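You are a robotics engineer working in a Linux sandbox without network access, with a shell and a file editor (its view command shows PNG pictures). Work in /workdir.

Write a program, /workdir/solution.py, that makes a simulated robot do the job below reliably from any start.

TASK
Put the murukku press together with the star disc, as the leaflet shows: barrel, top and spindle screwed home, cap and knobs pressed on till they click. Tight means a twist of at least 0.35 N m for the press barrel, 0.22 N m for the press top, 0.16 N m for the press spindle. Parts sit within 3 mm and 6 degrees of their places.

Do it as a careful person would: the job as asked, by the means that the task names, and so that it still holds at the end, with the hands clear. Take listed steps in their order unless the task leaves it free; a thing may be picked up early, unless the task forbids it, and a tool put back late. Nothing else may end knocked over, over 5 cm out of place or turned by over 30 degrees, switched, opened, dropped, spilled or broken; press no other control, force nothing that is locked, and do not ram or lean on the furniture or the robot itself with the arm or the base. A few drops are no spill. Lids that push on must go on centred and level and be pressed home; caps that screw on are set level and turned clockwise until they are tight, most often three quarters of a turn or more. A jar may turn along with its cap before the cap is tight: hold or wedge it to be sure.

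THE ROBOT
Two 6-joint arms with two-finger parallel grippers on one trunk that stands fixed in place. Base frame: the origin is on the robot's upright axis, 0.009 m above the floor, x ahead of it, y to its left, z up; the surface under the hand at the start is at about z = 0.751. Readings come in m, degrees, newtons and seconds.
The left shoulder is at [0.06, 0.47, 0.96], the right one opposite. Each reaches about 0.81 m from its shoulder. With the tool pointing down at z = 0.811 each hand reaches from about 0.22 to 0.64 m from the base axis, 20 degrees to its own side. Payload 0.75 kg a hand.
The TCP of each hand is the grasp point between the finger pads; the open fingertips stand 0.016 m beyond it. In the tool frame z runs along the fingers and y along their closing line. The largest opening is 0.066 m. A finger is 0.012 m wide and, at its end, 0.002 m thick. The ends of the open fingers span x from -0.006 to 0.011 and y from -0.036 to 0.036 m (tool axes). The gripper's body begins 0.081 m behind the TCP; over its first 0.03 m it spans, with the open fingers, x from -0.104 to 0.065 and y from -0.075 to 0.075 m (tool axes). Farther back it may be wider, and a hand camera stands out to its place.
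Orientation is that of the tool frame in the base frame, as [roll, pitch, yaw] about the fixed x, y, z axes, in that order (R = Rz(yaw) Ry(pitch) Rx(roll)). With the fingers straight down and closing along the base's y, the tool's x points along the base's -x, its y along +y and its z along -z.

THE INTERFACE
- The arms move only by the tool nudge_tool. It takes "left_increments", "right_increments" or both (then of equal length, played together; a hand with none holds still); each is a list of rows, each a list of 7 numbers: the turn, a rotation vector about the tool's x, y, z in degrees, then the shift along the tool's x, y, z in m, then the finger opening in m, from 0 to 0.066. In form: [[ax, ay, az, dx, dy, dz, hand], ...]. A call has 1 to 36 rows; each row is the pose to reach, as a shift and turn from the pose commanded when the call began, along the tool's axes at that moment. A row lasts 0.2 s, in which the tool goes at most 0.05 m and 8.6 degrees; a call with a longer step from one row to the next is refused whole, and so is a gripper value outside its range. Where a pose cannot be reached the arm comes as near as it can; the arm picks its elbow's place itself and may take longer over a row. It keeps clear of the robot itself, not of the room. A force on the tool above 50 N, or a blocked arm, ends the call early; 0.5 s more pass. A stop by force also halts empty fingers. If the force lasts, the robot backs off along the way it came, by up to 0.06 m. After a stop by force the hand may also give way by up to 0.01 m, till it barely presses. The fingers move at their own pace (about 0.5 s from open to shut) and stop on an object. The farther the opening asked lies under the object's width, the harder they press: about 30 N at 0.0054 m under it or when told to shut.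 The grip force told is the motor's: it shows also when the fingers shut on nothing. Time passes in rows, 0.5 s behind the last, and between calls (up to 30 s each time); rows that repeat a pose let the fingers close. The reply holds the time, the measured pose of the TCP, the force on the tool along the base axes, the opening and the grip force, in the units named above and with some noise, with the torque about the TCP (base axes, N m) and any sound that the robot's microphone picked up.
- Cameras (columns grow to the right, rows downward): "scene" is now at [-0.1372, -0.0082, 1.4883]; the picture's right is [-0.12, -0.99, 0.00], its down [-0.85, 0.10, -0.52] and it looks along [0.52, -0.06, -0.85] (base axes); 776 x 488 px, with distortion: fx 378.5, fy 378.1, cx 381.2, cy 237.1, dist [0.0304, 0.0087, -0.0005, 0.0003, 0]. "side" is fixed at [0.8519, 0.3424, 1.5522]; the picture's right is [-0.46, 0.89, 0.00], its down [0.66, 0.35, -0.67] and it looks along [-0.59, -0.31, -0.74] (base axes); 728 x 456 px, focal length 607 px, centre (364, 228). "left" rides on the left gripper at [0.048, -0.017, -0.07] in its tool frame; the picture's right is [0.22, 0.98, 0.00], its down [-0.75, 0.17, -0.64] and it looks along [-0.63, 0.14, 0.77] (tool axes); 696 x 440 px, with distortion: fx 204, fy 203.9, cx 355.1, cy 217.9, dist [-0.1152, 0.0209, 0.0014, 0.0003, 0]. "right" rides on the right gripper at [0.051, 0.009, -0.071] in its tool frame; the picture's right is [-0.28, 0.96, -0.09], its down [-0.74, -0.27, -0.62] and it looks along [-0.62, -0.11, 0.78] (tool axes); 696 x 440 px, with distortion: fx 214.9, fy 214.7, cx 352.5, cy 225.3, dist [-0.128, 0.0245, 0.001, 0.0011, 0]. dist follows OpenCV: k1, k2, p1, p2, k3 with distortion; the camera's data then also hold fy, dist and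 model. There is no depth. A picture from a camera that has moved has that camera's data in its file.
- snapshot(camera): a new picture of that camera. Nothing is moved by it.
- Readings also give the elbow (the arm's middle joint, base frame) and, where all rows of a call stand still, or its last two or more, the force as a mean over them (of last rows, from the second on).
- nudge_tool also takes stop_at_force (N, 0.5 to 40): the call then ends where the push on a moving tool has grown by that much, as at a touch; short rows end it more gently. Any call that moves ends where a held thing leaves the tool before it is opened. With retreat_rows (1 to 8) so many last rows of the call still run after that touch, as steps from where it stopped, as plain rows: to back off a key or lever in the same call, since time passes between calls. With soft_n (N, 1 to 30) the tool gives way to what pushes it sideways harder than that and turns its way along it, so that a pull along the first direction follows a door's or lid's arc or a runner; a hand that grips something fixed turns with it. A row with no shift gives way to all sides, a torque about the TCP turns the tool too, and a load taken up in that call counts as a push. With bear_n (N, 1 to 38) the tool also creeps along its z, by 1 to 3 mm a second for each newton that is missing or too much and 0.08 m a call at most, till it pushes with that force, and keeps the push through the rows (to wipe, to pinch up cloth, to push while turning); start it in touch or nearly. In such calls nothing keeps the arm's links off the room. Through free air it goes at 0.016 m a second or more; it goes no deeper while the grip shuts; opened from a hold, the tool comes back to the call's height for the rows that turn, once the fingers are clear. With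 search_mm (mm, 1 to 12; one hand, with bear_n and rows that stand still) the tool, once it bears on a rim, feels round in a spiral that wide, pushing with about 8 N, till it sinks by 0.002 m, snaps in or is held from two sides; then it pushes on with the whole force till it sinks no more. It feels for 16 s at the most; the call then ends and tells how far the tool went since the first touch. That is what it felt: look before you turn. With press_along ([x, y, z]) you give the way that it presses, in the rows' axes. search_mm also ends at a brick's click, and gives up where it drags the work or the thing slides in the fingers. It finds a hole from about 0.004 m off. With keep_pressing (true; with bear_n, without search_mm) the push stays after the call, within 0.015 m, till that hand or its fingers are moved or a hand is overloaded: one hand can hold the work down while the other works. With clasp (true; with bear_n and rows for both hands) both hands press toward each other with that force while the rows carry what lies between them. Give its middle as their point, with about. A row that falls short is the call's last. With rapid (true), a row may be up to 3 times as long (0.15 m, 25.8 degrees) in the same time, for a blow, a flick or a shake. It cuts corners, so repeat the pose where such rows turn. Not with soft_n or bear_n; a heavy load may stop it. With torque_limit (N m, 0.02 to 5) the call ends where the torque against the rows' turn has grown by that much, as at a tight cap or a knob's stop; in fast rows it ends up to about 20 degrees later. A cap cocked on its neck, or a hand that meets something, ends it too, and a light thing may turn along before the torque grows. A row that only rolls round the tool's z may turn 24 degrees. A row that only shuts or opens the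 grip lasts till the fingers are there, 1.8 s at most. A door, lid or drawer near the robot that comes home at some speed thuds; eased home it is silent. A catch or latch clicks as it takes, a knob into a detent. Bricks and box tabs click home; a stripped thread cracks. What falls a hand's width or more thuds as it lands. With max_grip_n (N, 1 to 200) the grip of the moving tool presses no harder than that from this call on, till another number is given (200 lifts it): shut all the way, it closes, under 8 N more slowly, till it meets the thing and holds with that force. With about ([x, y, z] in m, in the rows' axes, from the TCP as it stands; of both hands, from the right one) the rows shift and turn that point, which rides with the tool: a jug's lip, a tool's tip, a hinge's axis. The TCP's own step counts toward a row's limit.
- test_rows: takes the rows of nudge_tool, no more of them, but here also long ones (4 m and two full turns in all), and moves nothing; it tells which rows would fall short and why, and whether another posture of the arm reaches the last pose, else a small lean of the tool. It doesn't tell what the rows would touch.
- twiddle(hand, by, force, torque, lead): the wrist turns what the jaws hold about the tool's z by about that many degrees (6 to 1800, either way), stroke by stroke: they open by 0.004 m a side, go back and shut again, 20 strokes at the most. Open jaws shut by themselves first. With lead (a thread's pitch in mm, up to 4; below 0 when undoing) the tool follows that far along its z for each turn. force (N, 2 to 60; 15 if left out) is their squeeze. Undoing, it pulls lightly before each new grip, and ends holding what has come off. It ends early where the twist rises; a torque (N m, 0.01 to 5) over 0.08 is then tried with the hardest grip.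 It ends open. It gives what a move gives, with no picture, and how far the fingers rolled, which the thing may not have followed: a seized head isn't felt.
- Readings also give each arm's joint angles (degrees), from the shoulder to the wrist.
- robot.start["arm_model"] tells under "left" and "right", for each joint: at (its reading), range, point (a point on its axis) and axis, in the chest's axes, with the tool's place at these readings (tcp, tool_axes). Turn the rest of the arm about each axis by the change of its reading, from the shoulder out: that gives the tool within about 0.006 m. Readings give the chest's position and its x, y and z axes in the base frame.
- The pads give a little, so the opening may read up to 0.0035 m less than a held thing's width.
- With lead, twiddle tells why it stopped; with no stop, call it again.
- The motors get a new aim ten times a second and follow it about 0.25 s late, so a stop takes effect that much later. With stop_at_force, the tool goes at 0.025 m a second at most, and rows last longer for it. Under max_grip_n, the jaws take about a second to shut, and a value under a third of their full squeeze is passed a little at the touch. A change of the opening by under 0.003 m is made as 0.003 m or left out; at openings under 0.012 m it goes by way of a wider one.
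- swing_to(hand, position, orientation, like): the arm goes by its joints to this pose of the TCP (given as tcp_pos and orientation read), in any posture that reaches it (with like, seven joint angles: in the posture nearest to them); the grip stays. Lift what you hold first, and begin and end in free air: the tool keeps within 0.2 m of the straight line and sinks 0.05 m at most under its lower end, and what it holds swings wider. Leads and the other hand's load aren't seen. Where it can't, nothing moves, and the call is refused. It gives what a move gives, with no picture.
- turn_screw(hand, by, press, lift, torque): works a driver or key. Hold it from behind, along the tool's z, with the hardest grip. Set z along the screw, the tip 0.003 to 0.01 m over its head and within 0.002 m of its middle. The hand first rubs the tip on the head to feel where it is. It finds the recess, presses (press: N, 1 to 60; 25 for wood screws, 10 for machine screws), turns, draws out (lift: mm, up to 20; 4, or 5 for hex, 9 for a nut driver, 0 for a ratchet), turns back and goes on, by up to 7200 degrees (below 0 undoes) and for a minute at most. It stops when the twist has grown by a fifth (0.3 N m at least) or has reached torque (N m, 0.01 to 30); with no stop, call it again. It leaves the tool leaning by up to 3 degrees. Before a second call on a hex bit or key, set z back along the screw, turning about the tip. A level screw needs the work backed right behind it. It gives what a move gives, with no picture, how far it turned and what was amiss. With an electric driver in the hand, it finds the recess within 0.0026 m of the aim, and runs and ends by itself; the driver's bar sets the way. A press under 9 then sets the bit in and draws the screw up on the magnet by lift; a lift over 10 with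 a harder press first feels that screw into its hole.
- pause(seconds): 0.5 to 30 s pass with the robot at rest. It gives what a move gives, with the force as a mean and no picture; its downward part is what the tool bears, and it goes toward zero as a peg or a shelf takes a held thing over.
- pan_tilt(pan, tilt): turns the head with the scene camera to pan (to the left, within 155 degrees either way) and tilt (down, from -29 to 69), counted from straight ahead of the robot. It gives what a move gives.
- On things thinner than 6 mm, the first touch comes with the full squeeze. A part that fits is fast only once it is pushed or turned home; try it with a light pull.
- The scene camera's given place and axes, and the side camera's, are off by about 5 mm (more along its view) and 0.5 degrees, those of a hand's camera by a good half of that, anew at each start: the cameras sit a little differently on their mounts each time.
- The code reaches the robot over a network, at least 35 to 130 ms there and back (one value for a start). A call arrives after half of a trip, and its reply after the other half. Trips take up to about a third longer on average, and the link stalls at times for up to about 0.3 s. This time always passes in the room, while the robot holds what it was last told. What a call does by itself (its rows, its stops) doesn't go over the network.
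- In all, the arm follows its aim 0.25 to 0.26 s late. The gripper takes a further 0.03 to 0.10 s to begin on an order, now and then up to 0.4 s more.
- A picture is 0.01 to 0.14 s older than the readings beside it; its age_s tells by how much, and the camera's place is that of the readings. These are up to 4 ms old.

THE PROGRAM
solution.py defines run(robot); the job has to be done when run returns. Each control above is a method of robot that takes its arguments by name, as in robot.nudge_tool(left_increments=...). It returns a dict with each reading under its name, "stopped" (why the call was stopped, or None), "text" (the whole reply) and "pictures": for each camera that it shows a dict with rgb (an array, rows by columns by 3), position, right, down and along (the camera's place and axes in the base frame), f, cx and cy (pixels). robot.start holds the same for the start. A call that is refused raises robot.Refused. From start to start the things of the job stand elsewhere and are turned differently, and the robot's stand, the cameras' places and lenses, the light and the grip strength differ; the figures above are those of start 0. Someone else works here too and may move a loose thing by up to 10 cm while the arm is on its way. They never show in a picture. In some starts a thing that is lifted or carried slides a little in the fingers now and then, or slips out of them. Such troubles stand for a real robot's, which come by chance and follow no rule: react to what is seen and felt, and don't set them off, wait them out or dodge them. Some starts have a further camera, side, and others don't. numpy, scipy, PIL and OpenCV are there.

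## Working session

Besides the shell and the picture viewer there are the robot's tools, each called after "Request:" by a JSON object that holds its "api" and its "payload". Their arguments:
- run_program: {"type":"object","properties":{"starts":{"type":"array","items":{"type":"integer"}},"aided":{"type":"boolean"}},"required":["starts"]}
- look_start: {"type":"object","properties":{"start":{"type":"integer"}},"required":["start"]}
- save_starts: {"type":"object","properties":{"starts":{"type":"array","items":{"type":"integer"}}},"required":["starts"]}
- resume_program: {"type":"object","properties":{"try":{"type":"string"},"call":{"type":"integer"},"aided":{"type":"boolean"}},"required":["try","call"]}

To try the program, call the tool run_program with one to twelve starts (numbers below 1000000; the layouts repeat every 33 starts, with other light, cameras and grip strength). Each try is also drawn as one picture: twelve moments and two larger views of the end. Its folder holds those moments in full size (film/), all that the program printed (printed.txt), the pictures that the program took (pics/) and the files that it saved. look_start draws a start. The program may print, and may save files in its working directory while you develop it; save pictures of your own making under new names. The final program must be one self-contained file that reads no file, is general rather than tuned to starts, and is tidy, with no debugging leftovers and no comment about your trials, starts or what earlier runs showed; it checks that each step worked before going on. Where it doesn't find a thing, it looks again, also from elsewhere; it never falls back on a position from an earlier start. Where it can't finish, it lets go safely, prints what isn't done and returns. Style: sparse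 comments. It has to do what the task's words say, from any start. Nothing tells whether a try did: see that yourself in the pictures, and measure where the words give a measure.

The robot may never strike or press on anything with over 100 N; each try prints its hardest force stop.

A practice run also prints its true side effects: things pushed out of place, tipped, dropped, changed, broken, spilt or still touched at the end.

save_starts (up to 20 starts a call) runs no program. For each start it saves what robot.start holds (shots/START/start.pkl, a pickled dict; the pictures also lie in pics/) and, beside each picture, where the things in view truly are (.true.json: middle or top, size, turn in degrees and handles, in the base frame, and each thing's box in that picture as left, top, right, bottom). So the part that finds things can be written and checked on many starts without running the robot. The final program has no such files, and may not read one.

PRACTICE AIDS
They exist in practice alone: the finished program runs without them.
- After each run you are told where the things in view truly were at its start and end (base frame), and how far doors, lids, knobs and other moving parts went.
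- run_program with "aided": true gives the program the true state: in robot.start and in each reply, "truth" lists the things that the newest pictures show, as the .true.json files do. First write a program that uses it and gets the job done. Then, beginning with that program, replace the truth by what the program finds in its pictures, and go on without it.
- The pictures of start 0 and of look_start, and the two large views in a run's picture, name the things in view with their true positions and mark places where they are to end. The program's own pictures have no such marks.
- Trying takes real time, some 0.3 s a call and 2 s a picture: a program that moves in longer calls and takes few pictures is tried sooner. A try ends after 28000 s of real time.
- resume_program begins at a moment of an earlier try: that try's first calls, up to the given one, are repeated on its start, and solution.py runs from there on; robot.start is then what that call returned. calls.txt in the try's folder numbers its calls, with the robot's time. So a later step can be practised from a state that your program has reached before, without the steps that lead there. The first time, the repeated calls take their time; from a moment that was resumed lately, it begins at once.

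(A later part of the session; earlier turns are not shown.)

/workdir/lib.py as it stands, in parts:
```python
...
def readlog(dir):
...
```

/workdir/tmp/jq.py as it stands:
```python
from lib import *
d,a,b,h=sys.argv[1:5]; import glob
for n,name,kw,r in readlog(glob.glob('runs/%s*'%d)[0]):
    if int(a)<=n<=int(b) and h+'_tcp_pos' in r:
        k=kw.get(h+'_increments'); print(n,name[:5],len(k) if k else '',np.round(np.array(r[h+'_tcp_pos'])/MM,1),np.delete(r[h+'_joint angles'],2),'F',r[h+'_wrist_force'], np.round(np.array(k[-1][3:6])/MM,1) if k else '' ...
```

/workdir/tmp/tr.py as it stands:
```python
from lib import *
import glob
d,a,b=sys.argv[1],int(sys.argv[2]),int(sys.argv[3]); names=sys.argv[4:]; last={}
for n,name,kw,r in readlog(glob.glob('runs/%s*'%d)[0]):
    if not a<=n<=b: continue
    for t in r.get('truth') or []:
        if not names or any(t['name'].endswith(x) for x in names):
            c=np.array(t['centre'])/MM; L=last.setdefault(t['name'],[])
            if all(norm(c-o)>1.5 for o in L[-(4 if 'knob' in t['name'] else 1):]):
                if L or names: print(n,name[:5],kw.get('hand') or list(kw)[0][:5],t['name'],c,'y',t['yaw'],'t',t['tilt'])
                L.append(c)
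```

```bash
cd /workdir; ./show 042_start82 'down\|   press\|twist\|stroke\|push\|likel' | sed -n '/==== barrel/,$p' | head -20 | sed 's/(the readings.*one//' | cut -c1-150; ./py tmp/jq.py 042_start82 136 178 left | cut -c1-130 | awk '{k=$4$5$6$7; if(k!=l)print; l=k}'; ./py tmp/tr.py 042_start82 130 178 barrel top stand piston | cut -c1-80
```

```text
==== barrel
 grasp 0.506 left (48 50 9) 50 False
 at [-0.5 -0. -0.2] 4.2
 grip -0.554
TROUBLE 137 stopped (left hand): the force on the tool passed its limit at 50 N  T [ -4 131 48] y-161 t40 S [539 -42] y-80
TROUBLE 144 stopped in row 11 (left hand): the force on the tool passed its limit at 50 N  T [-12 25 167] y-171 t23 S [539 -42] y-80
 route -2.3
TROUBLE 151 stopped (left hand): the force on the tool passed its limit at 50 N  T [-36 46 63] y-166 t38 S [540 -42] y-80
TROUBLE 157 stopped in row 3 (left hand): the force on the tool passed its limit at 50 N  T [-56 59 46] y-162 t46 S [540 -42] y-81
TROUBLE 164 stopped in row 5 (left hand): the force on the tool passed its limit at 50 N  T [-69 24 66] y-165 t47 S [540 -42] y-81
TROUBLE 171 stopped (left hand): the force on the tool passed its limit at 50 N  T [-87 40 45] y-161 t54 S [540 -42] y-81
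TROUBLE 178 stopped (left hand): the force on the tool passed its limit at 50 N  T [-99 51 25] y-157 t59 S [540 -42] y-81
 say('====', kind); Fitting(bench, kind).carry_out(); mark(bench, kind) File "solution.py", line 2196, in carry_out raise Trouble(f'the {self.kind} co
136 swing  [460.  328.  904.3] [ 37.9  13.  117.5 -61.   50.  -70.2] F [-0.4, 0.0, -10.6] 
137 swing  [539.7  81.6 868.6] [ 37.   52.7  43.5   6.5  71.1 -23.7] F [-10.8, 10.3, -6.3] 
138 nudge  [540.1  84.9 870.8] [ 36.6  52.7  43.    6.8  72.2 -24.2] F [-16.1, 10.3, -6.1] 
141 nudge 18 [539.9  88.4 955.5] [ 36.3  58.9  14.4   6.9  95.7 -21.5] F [-6.1, 3.7, -3.9] [-16.6   0.6 -79. ]
142 swing  [539.2  88.9 947.3] [ 36.3  59.9  14.    6.9  96.1 -21.5] F [-5.5, 3.8, -4.3] 
144 nudge 36 [531.7 -17.1 985.7] [ 38.   63.5   7.9  28.6  78.6 -19.2] F [12.7, -11.1, 2.3] [149.1  46.2 -48.5]
145 nudge  [531.4 -16.6 985. ] [ 38.   63.5   7.9  28.5  78.8 -19.2] F [13.8, -11.3, 2.9] 
148 nudge 3 [530.  -15.  895.3] [ 38.   68.3  13.8  28.6  76.1 -21.2] F [7.3, -5.3, -10.3] [ -9.5  -6.4 -12.1]
149 swing  [528.6 -16.6 873. ] [ 38.   70.4  13.8  29.5  75.2 -21.9] F [8.3, -6.2, -10.9] 
150 nudge 4 [517.6  -5.7 893.4] [ 37.6  63.5  23.1  30.1  76.  -21.4] F [36.6, -28.4, -7.7] [-13.7 -19.3 -47.1]
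151 swing  [511.1   1.9 879.7] [ 37.5  63.5  25.1  29.6  77.3 -20.9] F [-11.3, 9.4, -2.9] 
152 nudge  [511.9   1.5 881.5] [ 37.5  63.5  24.9  29.6  77.3 -20.9] F [-14.5, 12.4, -2.7] 
153 nudge  [511.9   1.4 881.5] [ 37.5  63.5  24.8  29.6  77.3 -20.9] F [-15.4, 12.4, -1.6] 
155 nudge 18 [507.5   6.8 883.8] [ 37.7  65.6  19.4  28.1  82.7 -17.7] F [3.5, -3.6, -1.5] [-27.7 -46.6 -93.8]
156 swing  [505.5   5.9 880.3] [ 37.7  65.3  20.8  28.7  82.  -18. ] F [10.4, -8.6, -4.1] 
157 nudge 3 [492.7  13.5 863.2] [ 37.6  64.4  25.5  29.3  82.8 -17.8] F [-14.3, 10.6, -5.6] [ -5.  -22.8 -42.9]
158 nudge  [492.8  13.6 863.2] [ 37.6  64.4  25.5  29.3  82.8 -17.8] F [-13.0, 10.6, -4.6] 
161 nudge 18 [482.5  22.4 929.7] [ 37.6  64.   13.5  29.1  95.5 -10.4] F [3.3, -1.5, -10.9] [-15.8 -53.3 -93. ]
162 swing  [480.2  20.3 920.5] [ 37.6  65.1  13.3  30.   95.4 -10.7] F [6.8, -4.7, -11.1] 
164 nudge 36 [479.5 -19.  881.7] [ 38.3  64.8  25.1  38.9  79.8 -15.7] F [7.0, -6.2, -4.5] [ 157.7  122.7 -109.6]
165 nudge  [478.3 -16.7 881.4] [ 38.2  65.   24.5  38.7  80.9 -15.6] F [-11.1, 8.4, -4.4] 
168 nudge 3 [478.2 -15.6 886.9] [ 38.2  66.   21.6  38.5  83.  -14.8] F [-14.2, 11.1, -4.7] [ 2.5  0.4 -0.9]
169 swing  [476.9 -16.  884.9] [ 38.2  66.   22.   38.9  83.  -14.8] F [-1.3, 0.4, -4.9] 
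170 nudge 1 [471.  -13.9 877. ] [ 38.1  65.2  25.1  39.7  82.6 -15.3] F [21.5, -17.7, -10.5] [ -4.1 -15.5 -20. ]
171 swing  [463.1  -3.7 859.2] [ 37.9  64.9  28.9  39.6  83.4 -15.3] F [-13.2, 9.9, -4.8] 
172 nudge  [463.5  -4.4 860.2] [ 37.9  64.9  28.7  39.6  83.3 -15.3] F [-14.7, 11.2, -4.1] 
174 swing  [463.9  -4.8 860.9] [ 37.9  64.9  28.6  39.6  83.4 -15.3] F [-14.8, 12.4, -4.3] 
175 nudge 3 [465.5  -5.8 864.2] [ 37.9  65.   27.9  39.6  83.3 -15.5] F [-3.6, 3.1, -3.6] [-1.6 -1.1 -1. ]
176 swing  [464.6  -7.5 865.6] [ 37.9  65.   27.8  40.3  83.3 -15.5] F [-7.7, 4.9, -6.4] 
177 nudge 1 [459.4  -4.6 859.4] [ 37.9  64.6  30.1  40.8  83.3 -15.8] F [27.5, -22.3, -11.6] [ -3.7 -16.8 -21.3]
178 swing  [451.6   6.8 838.5] [ 37.6  64.3  34.4  40.4  83.4 -15.7] F [-11.6, 11.1, -3.8] 
130 nudge left_ press stand [539. -42. 808.] y -80.0 t 0
130 nudge left_ press piston [530. 158. 814.] y 91.0 t 0
130 nudge left_ press barrel [469. 338. 796.] y 123.0 t 93
130 nudge left_ press top [556.  94. 793.] y -175.0 t 0
135 nudge left_ press barrel [470. 340. 839.] y 123.0 t 93
136 swing left press barrel [470. 341. 897.] y 122.0 t 93
137 swing left press barrel [535.  89. 856.] y -161.0 t 40
137 swing left press top [560.  92. 793.] y -174.0 t 0
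138 nudge right press barrel [535.  92. 858.] y -161.0 t 41
141 nudge left_ press barrel [536.  94. 943.] y -162.0 t 42
142 swing left press barrel [535.  94. 934.] y -161.0 t 43
144 nudge left_ press barrel [527. -17. 975.] y -171.0 t 23
148 nudge left_ press barrel [533. -21. 909.] y -171.0 t 26
149 swing left press barrel [534. -23. 892.] y -170.0 t 26
150 nudge left_ press barrel [511.  -4. 884.] y -167.0 t 34
151 swing left press barrel [504.   4. 871.] y -166.0 t 38
155 nudge left_ press barrel [500.  10. 874.] y -164.0 t 41
156 swing left press barrel [498.   9. 871.] y -164.0 t 41
157 nudge left_ press barrel [484.  17. 854.] y -162.0 t 46
161 nudge left_ press barrel [474.  23. 922.] y -161.0 t 48
162 swing left press barrel [472.  22. 912.] y -161.0 t 49
164 nudge left_ press barrel [471. -18. 874.] y -165.0 t 47
165 nudge right press barrel [469. -15. 874.] y -165.0 t 48
168 nudge left_ press barrel [469. -14. 879.] y -166.0 t 48
169 swing left press barrel [467. -14. 878.] y -165.0 t 48
170 nudge left_ press barrel [461. -12. 870.] y -165.0 t 50
171 swing left press barrel [453.  -2. 853.] y -161.0 t 54
174 swing right press barrel [454.  -3. 854.] y -162.0 t 54
175 nudge left_ press barrel [455.  -4. 857.] y -162.0 t 53
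176 swing left press barrel [454.  -6. 859.] y -163.0 t 53
177 nudge left_ press barrel [449.  -3. 853.] y -162.0 t 55
178 swing left press barrel [441.   9. 833.] y -157.0 t 59
```

```bash
cd /workdir; ./show 042_start74 'down\|   press\|twist\|stroke\|push\|likel' | tail -23 | head -6 | cut -c1-120; ./show 042_start77 'down\|   press\|twist\|stroke\|push' | sed -n '/==== spindle/,/ load/p' | cut -c1-70 | head -24;  ./py tmp/tr.py 042_start77 1 900 'press spindle' | head -8
```

```text
==== knob
 grasp 1.72 right (20.5 22.8 5) 90 False
 route -13.8
TROUBLE 785 there is no free way for the arm T [ 52 3 185] y-95 t0 S [ 393 -135] y50
 grasp 1.72 right (20.5 22.8 5) 90 False
 route -13.8
==== spindle
 grasp 0.9 right (55 22 4) 130 True
 likeliest 2 0.117 0.169 0.169 [ 6.3 -0.4 0. ]
 grasp 2.24 right (55 22 4) 50 False
 likeliest 1 0.162 0.223 0.175 [8.6 3.9 0.2]
 grasp 1.67 right (55 22 4) 50 False
 likeliest 0 0.199 0.199 0.131 [4.3 4.1 0. ]
 grasp 1.69 right (55 22 4) 50 False
 likeliest 0 0.187 0.187 0.114 [-0.2 -0. 0.4]
 likeliest 0 0.206 0.206 0.141 [4.1 3.3 0.2]
 grasp 1.71 right (55 22 4) 50 False
 likeliest 0 0.189 0.189 0.112 [-4.2 -3.6 0. ]
 grasp 1.67 right (55 22 4) 50 False
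 likeliest 0 0.2 0.2 0.104 [ 4.8 4. -0.2]
 grasp 1.73 right (55 22 4) 50 False
 likeliest 1 0.209 0.224 0.105 [3.7 3.6 0. ]
 grasp 1.47 right (55 22 4) 50 False
 likeliest 1 0.199 0.215 0.116 [ 8.7 6.3 -0.2]
TROUBLE 496 it could not be picked up T [ 191 -118 -31] y-88 t84 S [41
 grasp 1.49 right (55 22 4) 50 False
 likeliest 0 0.243 0.243 0.184 [0.5 0.4 0.2]
 likeliest 0 0.274 0.274 0.258 [ 0.1 -0. -0.1]
 at [-0.1 -0. 0.5] 3.4
 grip -22.7
1 swing left press spindle [547. -70. 767.] y 10.0 t 94
437 swing right press spindle [583. -46. 764.] y -104.0 t 84
438 pause secon press spindle [609. -30. 764.] y -88.0 t 84
612 nudge right press spindle [612. -32. 764.] y 174.0 t 85
895 nudge right press spindle [612. -33. 809.] y -178.0 t 84
896 nudge right press spindle [579. -56. 818.] y -174.0 t 83
897 swing right press spindle [559. -76. 819.] y -178.0 t 83
899 nudge right press spindle [383. -79. 853.] y 15.0 t 119
```

```bash
cd /workdir; cat > tmp/r4.py <<'E'
from lib import *
L=readlog('runs/042_start82')
for n,name,kw,r in L:
    if name=='swing_to' and kw['hand']=='left' and 100<n<160 or n in(141,144,150): print(n,np.round(kw.get('like',0),1),np.round(kw.get('position',0),3),r['left_joint angles'],r['left_wrist_force'],r['left_wrist_torque'],r['clock'],r.get('heard',''))
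print([l[3]['text'] for l in L if l[0]==137][0][-900:])
print([j['range'] for j in L[0][3]['arm_model']['left']['joints']] if 'joints' in L[0][3]['arm_model']['left'] else L[0][3]['arm_model']['left'].keys())
E
./py tmp/r4.py | cut -c1-230
```

```text
104 [ 53.9  40.7   0.   66.5 -12.8  32.8  16.5] [ 0.47 -0.05  0.91] [53.7, 41.0, 0.0, 67.9, -12.7, 32.2, 16.4] [-6.9, 12.5, -0.5] [-0.26, -0.1, -0.02] 133.6 
105 [47.9 52.6  0.  45.8 -5.1 41.4  5.3] [ 0.54 -0.04  0.9 ] [48.1, 52.8, 0.0, 47.4, -5.5, 40.7, 5.7] [-13.0, 12.9, -0.7] [-0.07, -0.24, 0.03] 134.8 
118 [48.3 52.   0.  46.8 -5.9 39.7  5.8] [ 0.54 -0.04  0.9 ] [48.2, 52.3, 0.0, 47.6, -5.8, 39.4, 5.5] [3.2, -3.1, 3.5] [0.25, 0.14, 0.02] 149.4 
124 [ -7.2 -23.3   0.  108.4   0.1  93.8  -7.2] [0.3  0.5  1.08] [-7.1, -22.0, 0.0, 108.1, 0.1, 93.7, -7.2] [6.8, -0.5, 3.4] [0.11, -0.24, 0.03] 157.6 
127 [ 38.3  20.7   0.  119.5 -68.9  45.1 -57.7] [0.46 0.32 0.85] [38.0, 20.8, 0.0, 119.4, -68.5, 45.3, -57.8] [1.8, -1.6, 3.5] [0.12, 0.04, 0.2] 162.4 
136 [ 37.9  10.4   0.  116.3 -60.9  50.9 -70.6] [0.47 0.33 0.93] [37.9, 13.0, 0.0, 117.5, -61.0, 50.0, -70.2] [-0.4, 0.0, -10.6] [-0.2, 0.05, -0.22] 174.2 
137 [ 52.4  45.3   0.   45.  -27.7  42.7  34.5] [ 0.54 -0.05  1.01] [37.0, 52.7, 0.0, 43.5, 6.5, 71.1, -23.7] [-10.8, 10.3, -6.3] [-0.05, -0.05, -0.07] 177.5 
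141 0 0 [36.3, 58.9, 0.0, 14.4, 6.9, 95.7, -21.5] [-6.1, 3.7, -3.9] [-0.21, -0.23, 0.0] 184.5 
142 [ 36.3  58.3   0.   13.4   7.3  95.7 -21.3] [0.54 0.09 0.97] [36.3, 59.9, 0.0, 14.0, 6.9, 96.1, -21.5] [-5.5, 3.8, -4.3] [-0.16, -0.22, -0.01] 185.3 
144 0 0 [38.0, 63.5, 0.0, 7.9, 28.6, 78.6, -19.2] [12.7, -11.1, 2.3] [-0.24, -0.08, 0.08] 188.4 
149 [ 38.   66.    0.   13.2  30.   75.7 -21.2] [ 0.53 -0.02  0.93] [38.0, 70.4, 0.0, 13.8, 29.5, 75.2, -21.9] [8.3, -6.2, -10.9] [-0.07, -0.22, 0.08] 193.6 
150 0 0 [37.6, 63.5, 0.0, 23.1, 30.1, 76.0, -21.4] [36.6, -28.4, -7.7] [0.01, -0.03, 0.1] 195.8 
151 [ 37.3  45.4   0.   30.5  30.   79.2 -19.9] [0.5  0.01 1.04] [37.5, 63.5, 0.0, 25.1, 29.6, 77.3, -20.9] [-11.3, 9.4, -2.9] [0.36, 0.33, -0.16] 196.7 
156 [ 37.7  63.4   0.   18.8  29.5  82.5 -17.7] [0.51 0.   0.91] [37.7, 65.3, 0.0, 20.8, 28.7, 82.0, -18.0] [10.4, -8.6, -4.1] [0.27, 0.08, -0.14] 203.2 
ft_orientation: [-179.0, 14.2, 120.9]
left_wrist_force: [-10.8, 10.3, -6.3]
left_wrist_torque: [-0.05, -0.05, -0.07]
left_opening: 0.05
left_gripper_force: 31.4
left_joint angles: [37.0, 52.7, 0.0, 43.5, 6.5, 71.1, -23.7]
left_elbow: [0.279, 0.3051, 1.0951]
right_tcp_pos: [0.3007, -0.4998, 1.0807]
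right_orientation: [179.7, -0.1, -180.0]
right_wrist_force: [-0.3, 1.2, -0.4]
right_wrist_torque: [-0.05, -0.09, -0.01]
right_opening: 0.0659
right_gripper_force: 0.1
right_joint angles: [-7.3, -21.9, 0.0, 108.1, 0.3, 93.9, -7.2]
right_elbow: [0.004, -0.463, 1.2611]
chest position: [0.0002, 0.0003, 0.9601]
chest axes: [[1.0, 0.0, -0.0002], [0.0, 1.0, -0.0001], [0.0002, 0.0001, 1.0]]
head pan, tilt: [0.0, 47.0]
stops so far: 1, the hardest at 50 N
stopped (left hand): the force on the tool passed its limit at 50 N (the readings are from after the stop); the commanded pose is now the measured one
dict_keys(['at', 'range', 'point', 'axis', 'slides', 'tcp', 'tool_axes'])
```

View /workdir/runs/042_start82/film.png

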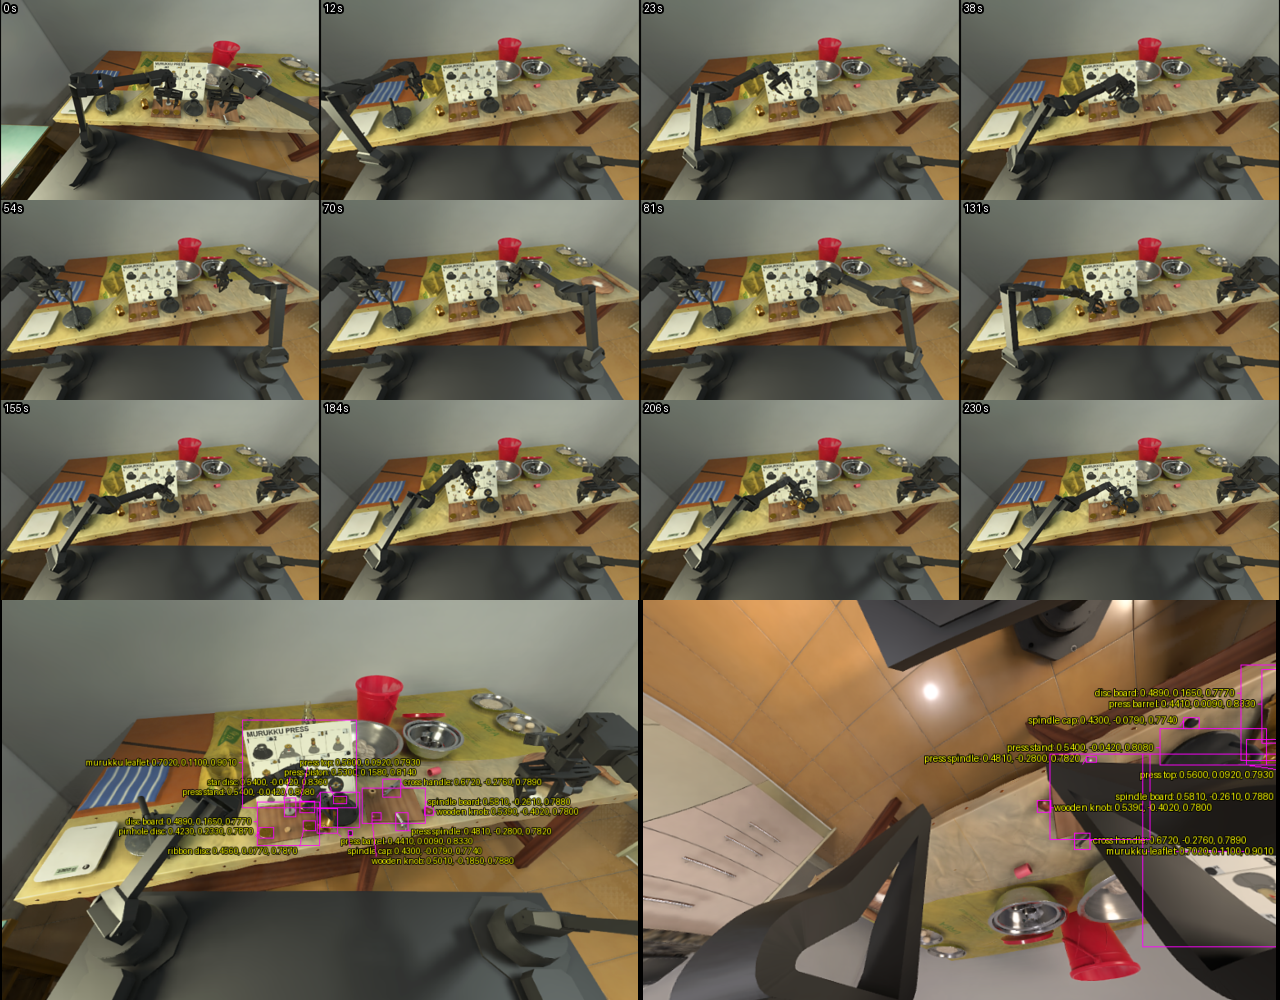

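```bash
cd /workdir; cat > tmp/r5.py <<'E'
from lib import *
import glob
for d in sorted(glob.glob('runs/03[5-9]_*')+glob.glob('runs/04*')):
    try: L=readlog(d)
    except Exception: continue
    last=L[0][3]
    for n,name,kw,r in L[1:]:
        if name=='swing_to' and r.get('stopped') and not('start82' in d and n>151):
            h=kw['hand']; a,b,c=(np.delete(x,2) for x in(last[h+'_joint angles'],kw['like'],r[h+'_joint angles'])); s=(c-a)@(b-a)/((b-a)@(b-a))
            print(d[5:],n,h[0],'F' if 'force on' in r['stopped'] else 'S','%.2f'%s,(b-a).round(),(c-a-s*(b-a)).round(),'%.1f'%(r['clock']-last['clock']))
        if 'left_joint angles' in r: last=r
E
./py tmp/r5.py | sed 's/  */ /g; s/\. / /g'
```

```text
037_start16 352 l S 0.03 [ -8 -12 -10 94 -6 -129.] [-1 -5 6 -3 -8 -2.] 2.0
038_start9 316 l S 0.34 [ 24 15 -64 40 9 -90.] [ 2 0 -0 -3 -3 -1.] 1.9
039_start37 191 l F 0.22 [ 0 -26 0 1 23 -1.] [-0 4 1 0 5 -0.] 1.5
039_start37 1043 r S 0.75 [-28 -35 10 26 33 -58.] [ 1 -0 3 1 -4 -2.] 1.6
039_start49 875 r F 0.42 [ 19 -29 -4 24 3 -62.] [ 2 5 4 -1 -3 -3.] 1.8
040_start13 772 r S 0.92 [-0 3 10 -2 -6 -9.] [ 0 1 -0 -0 0 -0.] 1.3
040_start15 739 r S 0.45 [ 52 5 -63 -10 28 94.] [-1 -0 -1 4 1 -0.] 2.0
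041_start51 1327 r S 0.72 [ 0 -9 -4 -2 10 4.] [-0 0 0 -0 0 0.] 1.9
042_start50 825 r S 0.74 [ 34 9 -66 -17 52 47.] [-0 1 0 -0 0 0.] 2.3
042_start51 603 r S 0.22 [ 37 5 -60 -6 53 26.] [-1 -0 -0 -0 0 -0.] 1.7
042_start73 555 r S 0.91 [ 3 -15 21 -1 -9 3.] [-0 1 1 0 -0 -0.] 2.5
042_start82 137 l F 0.73 [ 14 32 -72 33 -7 105.] [-11 16 -21 43 26 -30.] 3.3
042_start82 151 l F 0.05 [ -0 -18 7 -0 3 1.] [-0 1 2 -0 1 0.] 0.9
```

```bash
cd /workdir && ls && wc -l src/*.py && cat src/40_arm.py src/45_bench.py
```

```text
__pycache__
dev
exp_base.py
kin.py
lib.py
mk.sh
mont.py
off.py
pics
plot.py
pushes
py
runs
sfm.py
shots
show
solution.py
src
start0
tmp
   196 src/10_geom.py
    24 src/15_hand.py
   145 src/20_view.py
   216 src/25_shapes.py
    25 src/26_parts.py
   169 src/30_calib.py
   186 src/40_arm.py
   138 src/45_bench.py
    55 src/50_survey.py
   251 src/55_find.py
   219 src/60_grasp.py
   140 src/65_postures.py
   442 src/70_fitting.py
    13 src/80_run.py
  2219 total


# ---------------------------------------------------------------- moving

class Arm(Chain):
    """Drives one arm in joint space, allowing for the joints' friction and softness."""
    SAG = np.array([0, 3.47, 1.78, 9.4, 5.0, 0]) * DEG
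    FRICTION, RUB = np.array([0.145, 0.415, 0.39, 0.06, 0.157, 0.13]) * DEG, np.array([0, 0.52, 0, 0.35, 0.4, 0])
    STIFFNESS = np.array([43, 200, 227, 10.4, 37, 10.4])

    def __init__(self, bot, name):
        super().__init__(bot.robot.start, name)
        self.bot = bot
        self.q = self.joints(bot.reply)
        self.asked, self.load, self.hold, self.plans = WIDE, None, None, []
        self.halted()
        self.eye = View(bot.reply['pictures'][name], self, self.q, WIDE).relative(self.at)
        self.parked = self.solve(pose([0.3, 0.5 * self.side, 1.08], DOWN))

    @property
    def at(self):
        return self.tool(self.q)

    @property
    def opening(self):
        return self.bot.reply[self.name + '_opening']

    @property
    def holding(self):
        return self.asked == 0 and self.opening > 3 * MM

    @property
    def force(self):
        return np.array(self.bot.reply.get(self.name + '_mean force', self.bot.reply[self.name + '_wrist_force']))

    def twist(self, centre):
        """The torque on the tool about the upright through a point."""
        return (self.bot.reply[self.name + '_wrist_torque'] + np.cross(pos(self.at) - centre, self.force))[2]

    @property
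    def other(self):
        return self.bot.arms[self.side > 0]

    def balls(self, q, opening, load=None):
        """The centres and radii of balls that make up the hand, its load and the forearm, in each posture."""
        balls = hand_balls(opening)
        if load:
            balls = np.vstack([balls, np.pad(load.skin(), ((0, 0), (0, 1)))])
        elbow, wrist, _ = self.links(q)
        forearm = wrist[:, None] + np.linspace(0, 1, 7)[:, None] * (elbow - wrist)[:, None]
        return np.concatenate([apply(self.tool(q), balls[:, :3]), forearm], 1), np.r_[balls[:, 3], [0.05] * 7]

    def send(self, aims, **options):
        """Plays joint aims as rows, with more rows between those that lie too far apart. Tells if they were stopped."""
        rows, last = [], self.aim
        for aim in aims:
            step = step_between(self.nominal(last), self.nominal(aim))
            count = int(max(norm(step[:3]) / 0.046, norm(step[3:]) / (8 * DEG))) + 1
            rows += list(np.linspace(last, aim, count + 1)[1:])
            last = aim
        for first in range(0, len(rows), 36):
            part = np.array(rows[first:first + 36])
            steps = inverse(self.nominal(self.aim)) @ self.nominal(part)
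            table = np.c_[turn_of(rot(steps)) / DEG, pos(steps), np.full(len(part), self.asked)]
            self.aim = part[-1]
            reply = self.bot.call('nudge_tool', **{self.name + '_increments': table.tolist()}, **options)
            if reply['stopped']:
                return self.halted()
        return False

    def halted(self):
        self.aim, self.unsure = self.relaxed(), True
        return True

    def relaxed(self):
        """The aim that just holds the arm where it is."""
        self.bias, self.going = np.zeros((2, 6)), np.zeros(6)
        return self.aims_for(self.q[None])[0]

    def anchor(self):
        """A swing on the spot makes the aim known again after a stop."""
        if self.unsure:
            self.swing(self.q)

    def bending(self, q, wrench):
        """How far the aims have to lie beyond the joints for the tool to exert this force and torque."""
        return self.jacobian(q).T @ wrench / self.STIFFNESS

    def aims_for(self, path):
        """The aims lead the joints by their sag under the weight of the arm and its load, and by their friction."""
        elbow, wrist, tool = self.links(path[:, None] + np.vstack([np.zeros(6), 1e-5 * np.eye(6)]))
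        heights = np.array([0.29 * elbow + 0.467 * wrist + 0.243 * pos(tool), pos(tool)])[..., 2]
        own, carried = (heights[..., 1:] - heights[..., :1]) / 1e-5
        sags = self.SAG * own + WEIGHTS.get(self.load and self.load.kind, 0) / self.STIFFNESS * carried
        aims = []
        for q, last, sag in zip(path, [self.q, *path], sags):
            self.going = np.clip(self.going + (q - last) / (0.02 * DEG), -1, 1)
            aims.append(q + sag + self.bias[0] + self.going * (self.FRICTION + self.RUB * abs(sag) + self.bias[1]))
        return aims

    def follow(self, path, rest=2, push=0, **options):
        """Goes along a path, bearing down on the way if asked to. Tells if it was stopped."""
        aims = self.aims_for(np.array(path))
        pushing = [aim + self.bending(q, np.r_[-push * Z, 0, 0, 0]) for aim, q in zip(aims, path)]
        return self.send(pushing + rest * aims[-1:], **options)

    def swing(self, goal):
        """Goes straight in joint space."""
        self.bias = np.zeros((2, 6))
        aim = self.aims_for(goal[None])[0]
        t = self.nominal(aim)
        try:
            reply = self.bot.call('swing_to', hand=self.name, position=pos(t).tolist(),
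                                  orientation=Rotation.from_matrix(rot(t)).as_euler('xyz', degrees=True).tolist(),
                                  like=np.insert(aim * self.signs / DEG, 2, 0).tolist())
        except Trouble:
            return self.follow(np.linspace(self.q, goal, int(abs(goal - self.q).max() / (4 * DEG)) + 2)[1:])
        self.aim, self.unsure = aim, False
        return bool(reply['stopped']) and self.halted()

    def line_to(self, target, pace=0.01):
        start = self.at
        step = step_between(start, target)
        count = int(max(norm(step[:3]) / pace, norm(step[3:]) / (6 * DEG))) + 1
        return self.solve(np.array([nudged(start, step * k / count) for k in range(1, count + 1)]), self.q[4])

    def track(self, path, rest):
        """Follows a path and learns from the miss at its end."""
        if self.follow(path, rest):
            raise Trouble(self.bot.reply['stopped'])
        self.bias = np.clip(self.bias + (path[-1] - self.q) * [np.full(6, 0.3), 0.2 * self.going], -0.6 * DEG, 0.6 * DEG)

    def move(self, target, pace=0.01):
        self.track(self.line_to(target, pace), 2)

    def creep(self, target, point, across=0.3 * MM, up=0.8 * MM):
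        """Takes a point of the tool (given at the target) nearer, by the joints that can do it most finely.
        Tells if it is there already."""
        weigh = np.block([[np.eye(3), -skew(point - pos(target))], [np.zeros((3, 3)), np.eye(3)]])
        weigh /= np.array([across, across, up, 0.7 * DEG, 0.7 * DEG, 1.5 * DEG])[:, None]
        miss = weigh @ step_between(self.at, target)
        if max(norm(miss[:2]), abs(miss[2]), norm(miss[3:])) < 1.4:
            return True
        effect, choices = weigh @ self.jacobian(self.q), grid(*[[0, 1]] * 6)[1:]
        moves = np.linalg.pinv(effect * choices[:, None]) @ miss
        scatter = choices * (0.025 * DEG + 0.1 * abs(np.sign(moves) - self.going) * self.FRICTION)
        left = norm(moves @ effect.T - miss) ** 2 + norm(scatter * norm(effect.T)) ** 2
        self.track([self.q + moves[np.argmin(left)]], 1)
        return False

    def settle(self, target, point, tries, **limits):
        return any(self.creep(target, point, **limits) for _ in range(tries))

    def grip(self, opening, force=200):
        self.asked = float(np.clip(opening, 0, WIDE))
        self.send([self.aim] * 2, max_grip_n=force)
        return self.opening

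    def look(self):
        if not self.bot.still:
            self.bot.call('pause', seconds=0.5)
        picture = self.bot.call('snapshot', camera=self.name)['pictures'][self.name]
        view = View(picture, self, self.q, self.opening)
        view.mask_fingers((self.other.at, self.other.opening))
        return view


class Bot:
    def __init__(self, robot):
        self.robot, self.reply, self.still, self.heard = robot, robot.start, True, ''
        self.arms = [Arm(self, 'left'), Arm(self, 'right')]

    def call(self, control, **arguments):
        try:
            reply = getattr(self.robot, control)(**arguments)
        except self.robot.Refused as refusal:
            raise Trouble(str(refusal)) from refusal
        self.heard += str(reply.get('heard', ''))
        if 'left_joint angles' in reply:
            self.reply, self.still = reply, control != 'swing_to'
            for arm in self.arms:
                arm.q = arm.joints(reply)
        return reply

    def look(self):
        return View(self.call('snapshot', camera='scene')['pictures']['scene'])


# ---------------------------------------------------------------- room to move

CLUTTER = 0.12
STEPS = ['disc', 'barrel', 'piston', 'top', 'spindle', 'handle', 'cap', 'knob', 'knob']


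class Bench:
    """The table and what stands on it."""

    def __init__(self, bot):
        self.bot = bot
        self.level, self.scale, self.card, self.front = ROUGH_TABLE, 1.0, None, None
        self.press, self.placed, self.loose, self.boards = [], [], [], []
        self.unseen, self.lost, self.snags, self.doubts = CLUTTER, False, [], []

    @property
    def solids(self):
        return self.press + self.placed + self.loose

    @property
    def middle(self):
        """A frame amid the work, square to the leaflet."""
        return pose([*pos(self.card)[:2], self.level], about(2, heading_of(-axis_of(self.card)))) @ pose([-0.085, -0.12, 0])

    def part(self, kind):
        return next(thing for thing in self.press if thing.kind == kind)

    def ground(self, points, inset=0):
        """The height of the table or the board under each point."""
        raised = np.any([board.distance(points * [1, 1, 0] + board.middle * Z) < -inset for board in self.boards], 0)
        return self.level + 8 * MM * self.scale * raised

    def distance(self, points, skip=()):
        """The press's loose parts may be brushed aside and the stand's legs have gaps, so these count as less solid."""
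        on_card = (points - pos(self.card)) @ rot(self.card)
        card = np.max([abs(on_card[..., 0]) - CARD_WIDTH / 2, on_card[..., 2],
                       points[..., 2] - self.level - CARD_HEIGHT * np.cos(CARD_LEAN) - 0.012], 0)
        trunk = np.maximum(points[..., 0] - 0.19, points[..., 2] - 0.845)
        least = np.min([points[..., 2] - self.level - self.unseen, card - 2 * MM, trunk], 0)
        hull = [Slab(t.at, [130, 130, 225]) if self.unseen else Thing('legs', t.at, t.scale) for t in self.press[:1]]
        for thing in self.solids + self.boards + hull:
            if thing not in skip:
                near = ((points - thing.middle) ** 2).sum(-1) < (thing.extent + 0.05) ** 2
                gap = thing.distance(points[near])
                if thing in self.loose and thing.kind in STEPS:
                    gap = np.maximum(gap, 1.7 * MM + 0.15 * gap)
                elif thing in hull and not self.unseen:
                    gap = np.maximum(gap, 1.7 * MM)
                least[near] = np.minimum(least[near], gap)
        return least

    def astray(self, points):
        """How far points lie outside the part of the table whose things are known."""
        known = [t.skin() for t in self.solids] + [apply(b.at, grid([-1, 1], [-1, 1], [0]) * b.half) for b in self.boards]
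        hull = ConvexHull(np.vstack(known + [grid([-0.3, 0.25], [-0.6, 0.6], [0])])[:, :2]).equations
        return (points[..., :2] @ hull[:, :2].T + hull[:, 2]).max(-1)

    def gaps(self, arm, q, opening, load=None, skip=()):
        """The distances of the hand's, the forearm's and a load's points from everything else."""
        points, radii = arm.balls(q, opening, load)
        least = self.distance(points, skip)
        others, sizes = arm.other.balls(np.vstack([arm.other.q, *arm.other.plans]), WIDE)
        for size in (0, 0.017, 0.03, 0.05):
            tree = cKDTree(others[:, abs(sizes - size) < 0.004].reshape(-1, 3))
            least = np.minimum(least, tree.query(points, distance_upper_bound=0.13)[0] - size - 0.008)
        low = points[..., 2] - radii < self.level + CLUTTER + 0.01
        least -= radii
        if low.any() and not self.unseen:
            unknown = 0.04 - self.astray(points[low]) - np.broadcast_to(radii, low.shape)[low]
            least[low] = np.minimum(least[low], np.maximum(unknown, 3 * MM))
        return least

    def cost(self, arm, tools, opening, rises, thing=None, skip=(), wrist=None):
        """How awkward it is to come straight down to each tool pose at a thing; infinite where that can't be done."""
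        wrist, total = arm.solve(tools, wrist)[:, 4], np.zeros(len(tools))
        for rise in rises:
            slack = arm.slack(arm.solve(shifted(tools, rise * Z), wrist))
            total = np.maximum(total, np.where(slack < 0, np.inf, 1.5 * np.exp(-abs(slack) / (8 * DEG))))
        for rise in rises:
            left = np.isfinite(total)
            q = arm.solve(shifted(tools[left], rise * Z), wrist[left])
            gaps = self.gaps(arm, q, opening, skip=(thing, *skip))
            if thing:
                points, radii = arm.balls(q, opening)
                gaps = np.minimum(gaps, 2 * (thing.distance(points) - radii))
            crowding = 0.05 * np.exp(-abs(gaps) / (4 * MM)) + np.exp(-abs(gaps) / (0.6 * MM))
            total[left] += np.where(gaps.min(1) < 0.5 * MM, np.inf, crowding.sum(1))
        return total

    def route(self, arm, goal, load=None, leeway=0.012):
        """Joint waypoints to the goal that keep clear of everything."""
        ends = np.array([arm.q, goal])
        room, tips = self.gaps(arm, ends, arm.opening, load).min(1), pos(arm.tool(ends))

        def spare(a, b):
            path = a + (b - a) * np.sin(np.linspace(0, np.pi / 2, int(abs(b - a).max() / (2 * DEG)) + 12))[:, None] ** 2
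            wanted = (room + 0.2 * norm(pos(arm.tool(path))[:, None] - tips)).min(1) - MM
            return min((self.gaps(arm, path, arm.opening, load).min(1) - np.minimum(wanted, 0.022)).min(), 0)

        def exits(q):
            t, found = arm.tool(q), [(0, 0, q)]
            inward = unit((arm.shoulder - pos(t)) * [1, 1, 0])
            steps = [rise * Z for rise in (0.06, 0.13, 0.22, 0.3)]
            steps += [far * way + rise * Z for way in (-axis_of(t), arm.side * Y, -X, inward)
                      for far, rise in ((0.07, 0.01), (0.14, 0.03), (0.1, 0.12))]
            for step in steps:
                vias = arm.solve(shifted(t, step + np.linspace(0, 0.2, 11)[:, None] * inward), q[4])
                for via in vias[vias[:, 2] > arm.crook + 16 * DEG][:1]:
                    via = via if arm.slack(via) > 0 and abs(via - q).max() < 1.5 else np.r_[via[:3], q[3:]]
                    found.append((norm(step), spare(q, via), via))
            return found

        best, way = spare(*ends), []
        if best < 0:
            for first, last in sorted(product(*map(exits, ends)), key=lambda pair: pair[0][0] + pair[1][0]):
                if min(first[1], last[1]) > best + 0.5 * MM:
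                    least = min(first[1], last[1], spare(first[2], last[2]))
                    if least > best:
                        best, way = least, [via for far, _, via in (first, last) if far]
        note('   route', best / MM) if best < -2 * MM and leeway > 0.01 else 0
        if best < -leeway:
            raise Trouble('there is no free way for the arm')
        return way + [goal]

    def go(self, arm, goal, load=None, **options):
        """Friction bends the start of a swing, so the way out of a tight place is played in rows."""
        for via in self.route(arm, goal, load, **options):
            path = np.linspace(arm.q, via, int(abs(via - arm.q).max() / (2.5 * DEG)) + 2)
            tight = np.cumprod(self.gaps(arm, path[:8], arm.opening, load).min(1) < 0.026).sum()
            if tight and arm.follow(path[1:tight + 1], 0) or arm.swing(via):
                raise Trouble(self.bot.reply['stopped'])

    def park(self, arm):
        arm.plans = []
        if abs(arm.q - arm.parked).max() > 5 * DEG:
            self.go(arm, arm.parked, leeway=0.03)
```

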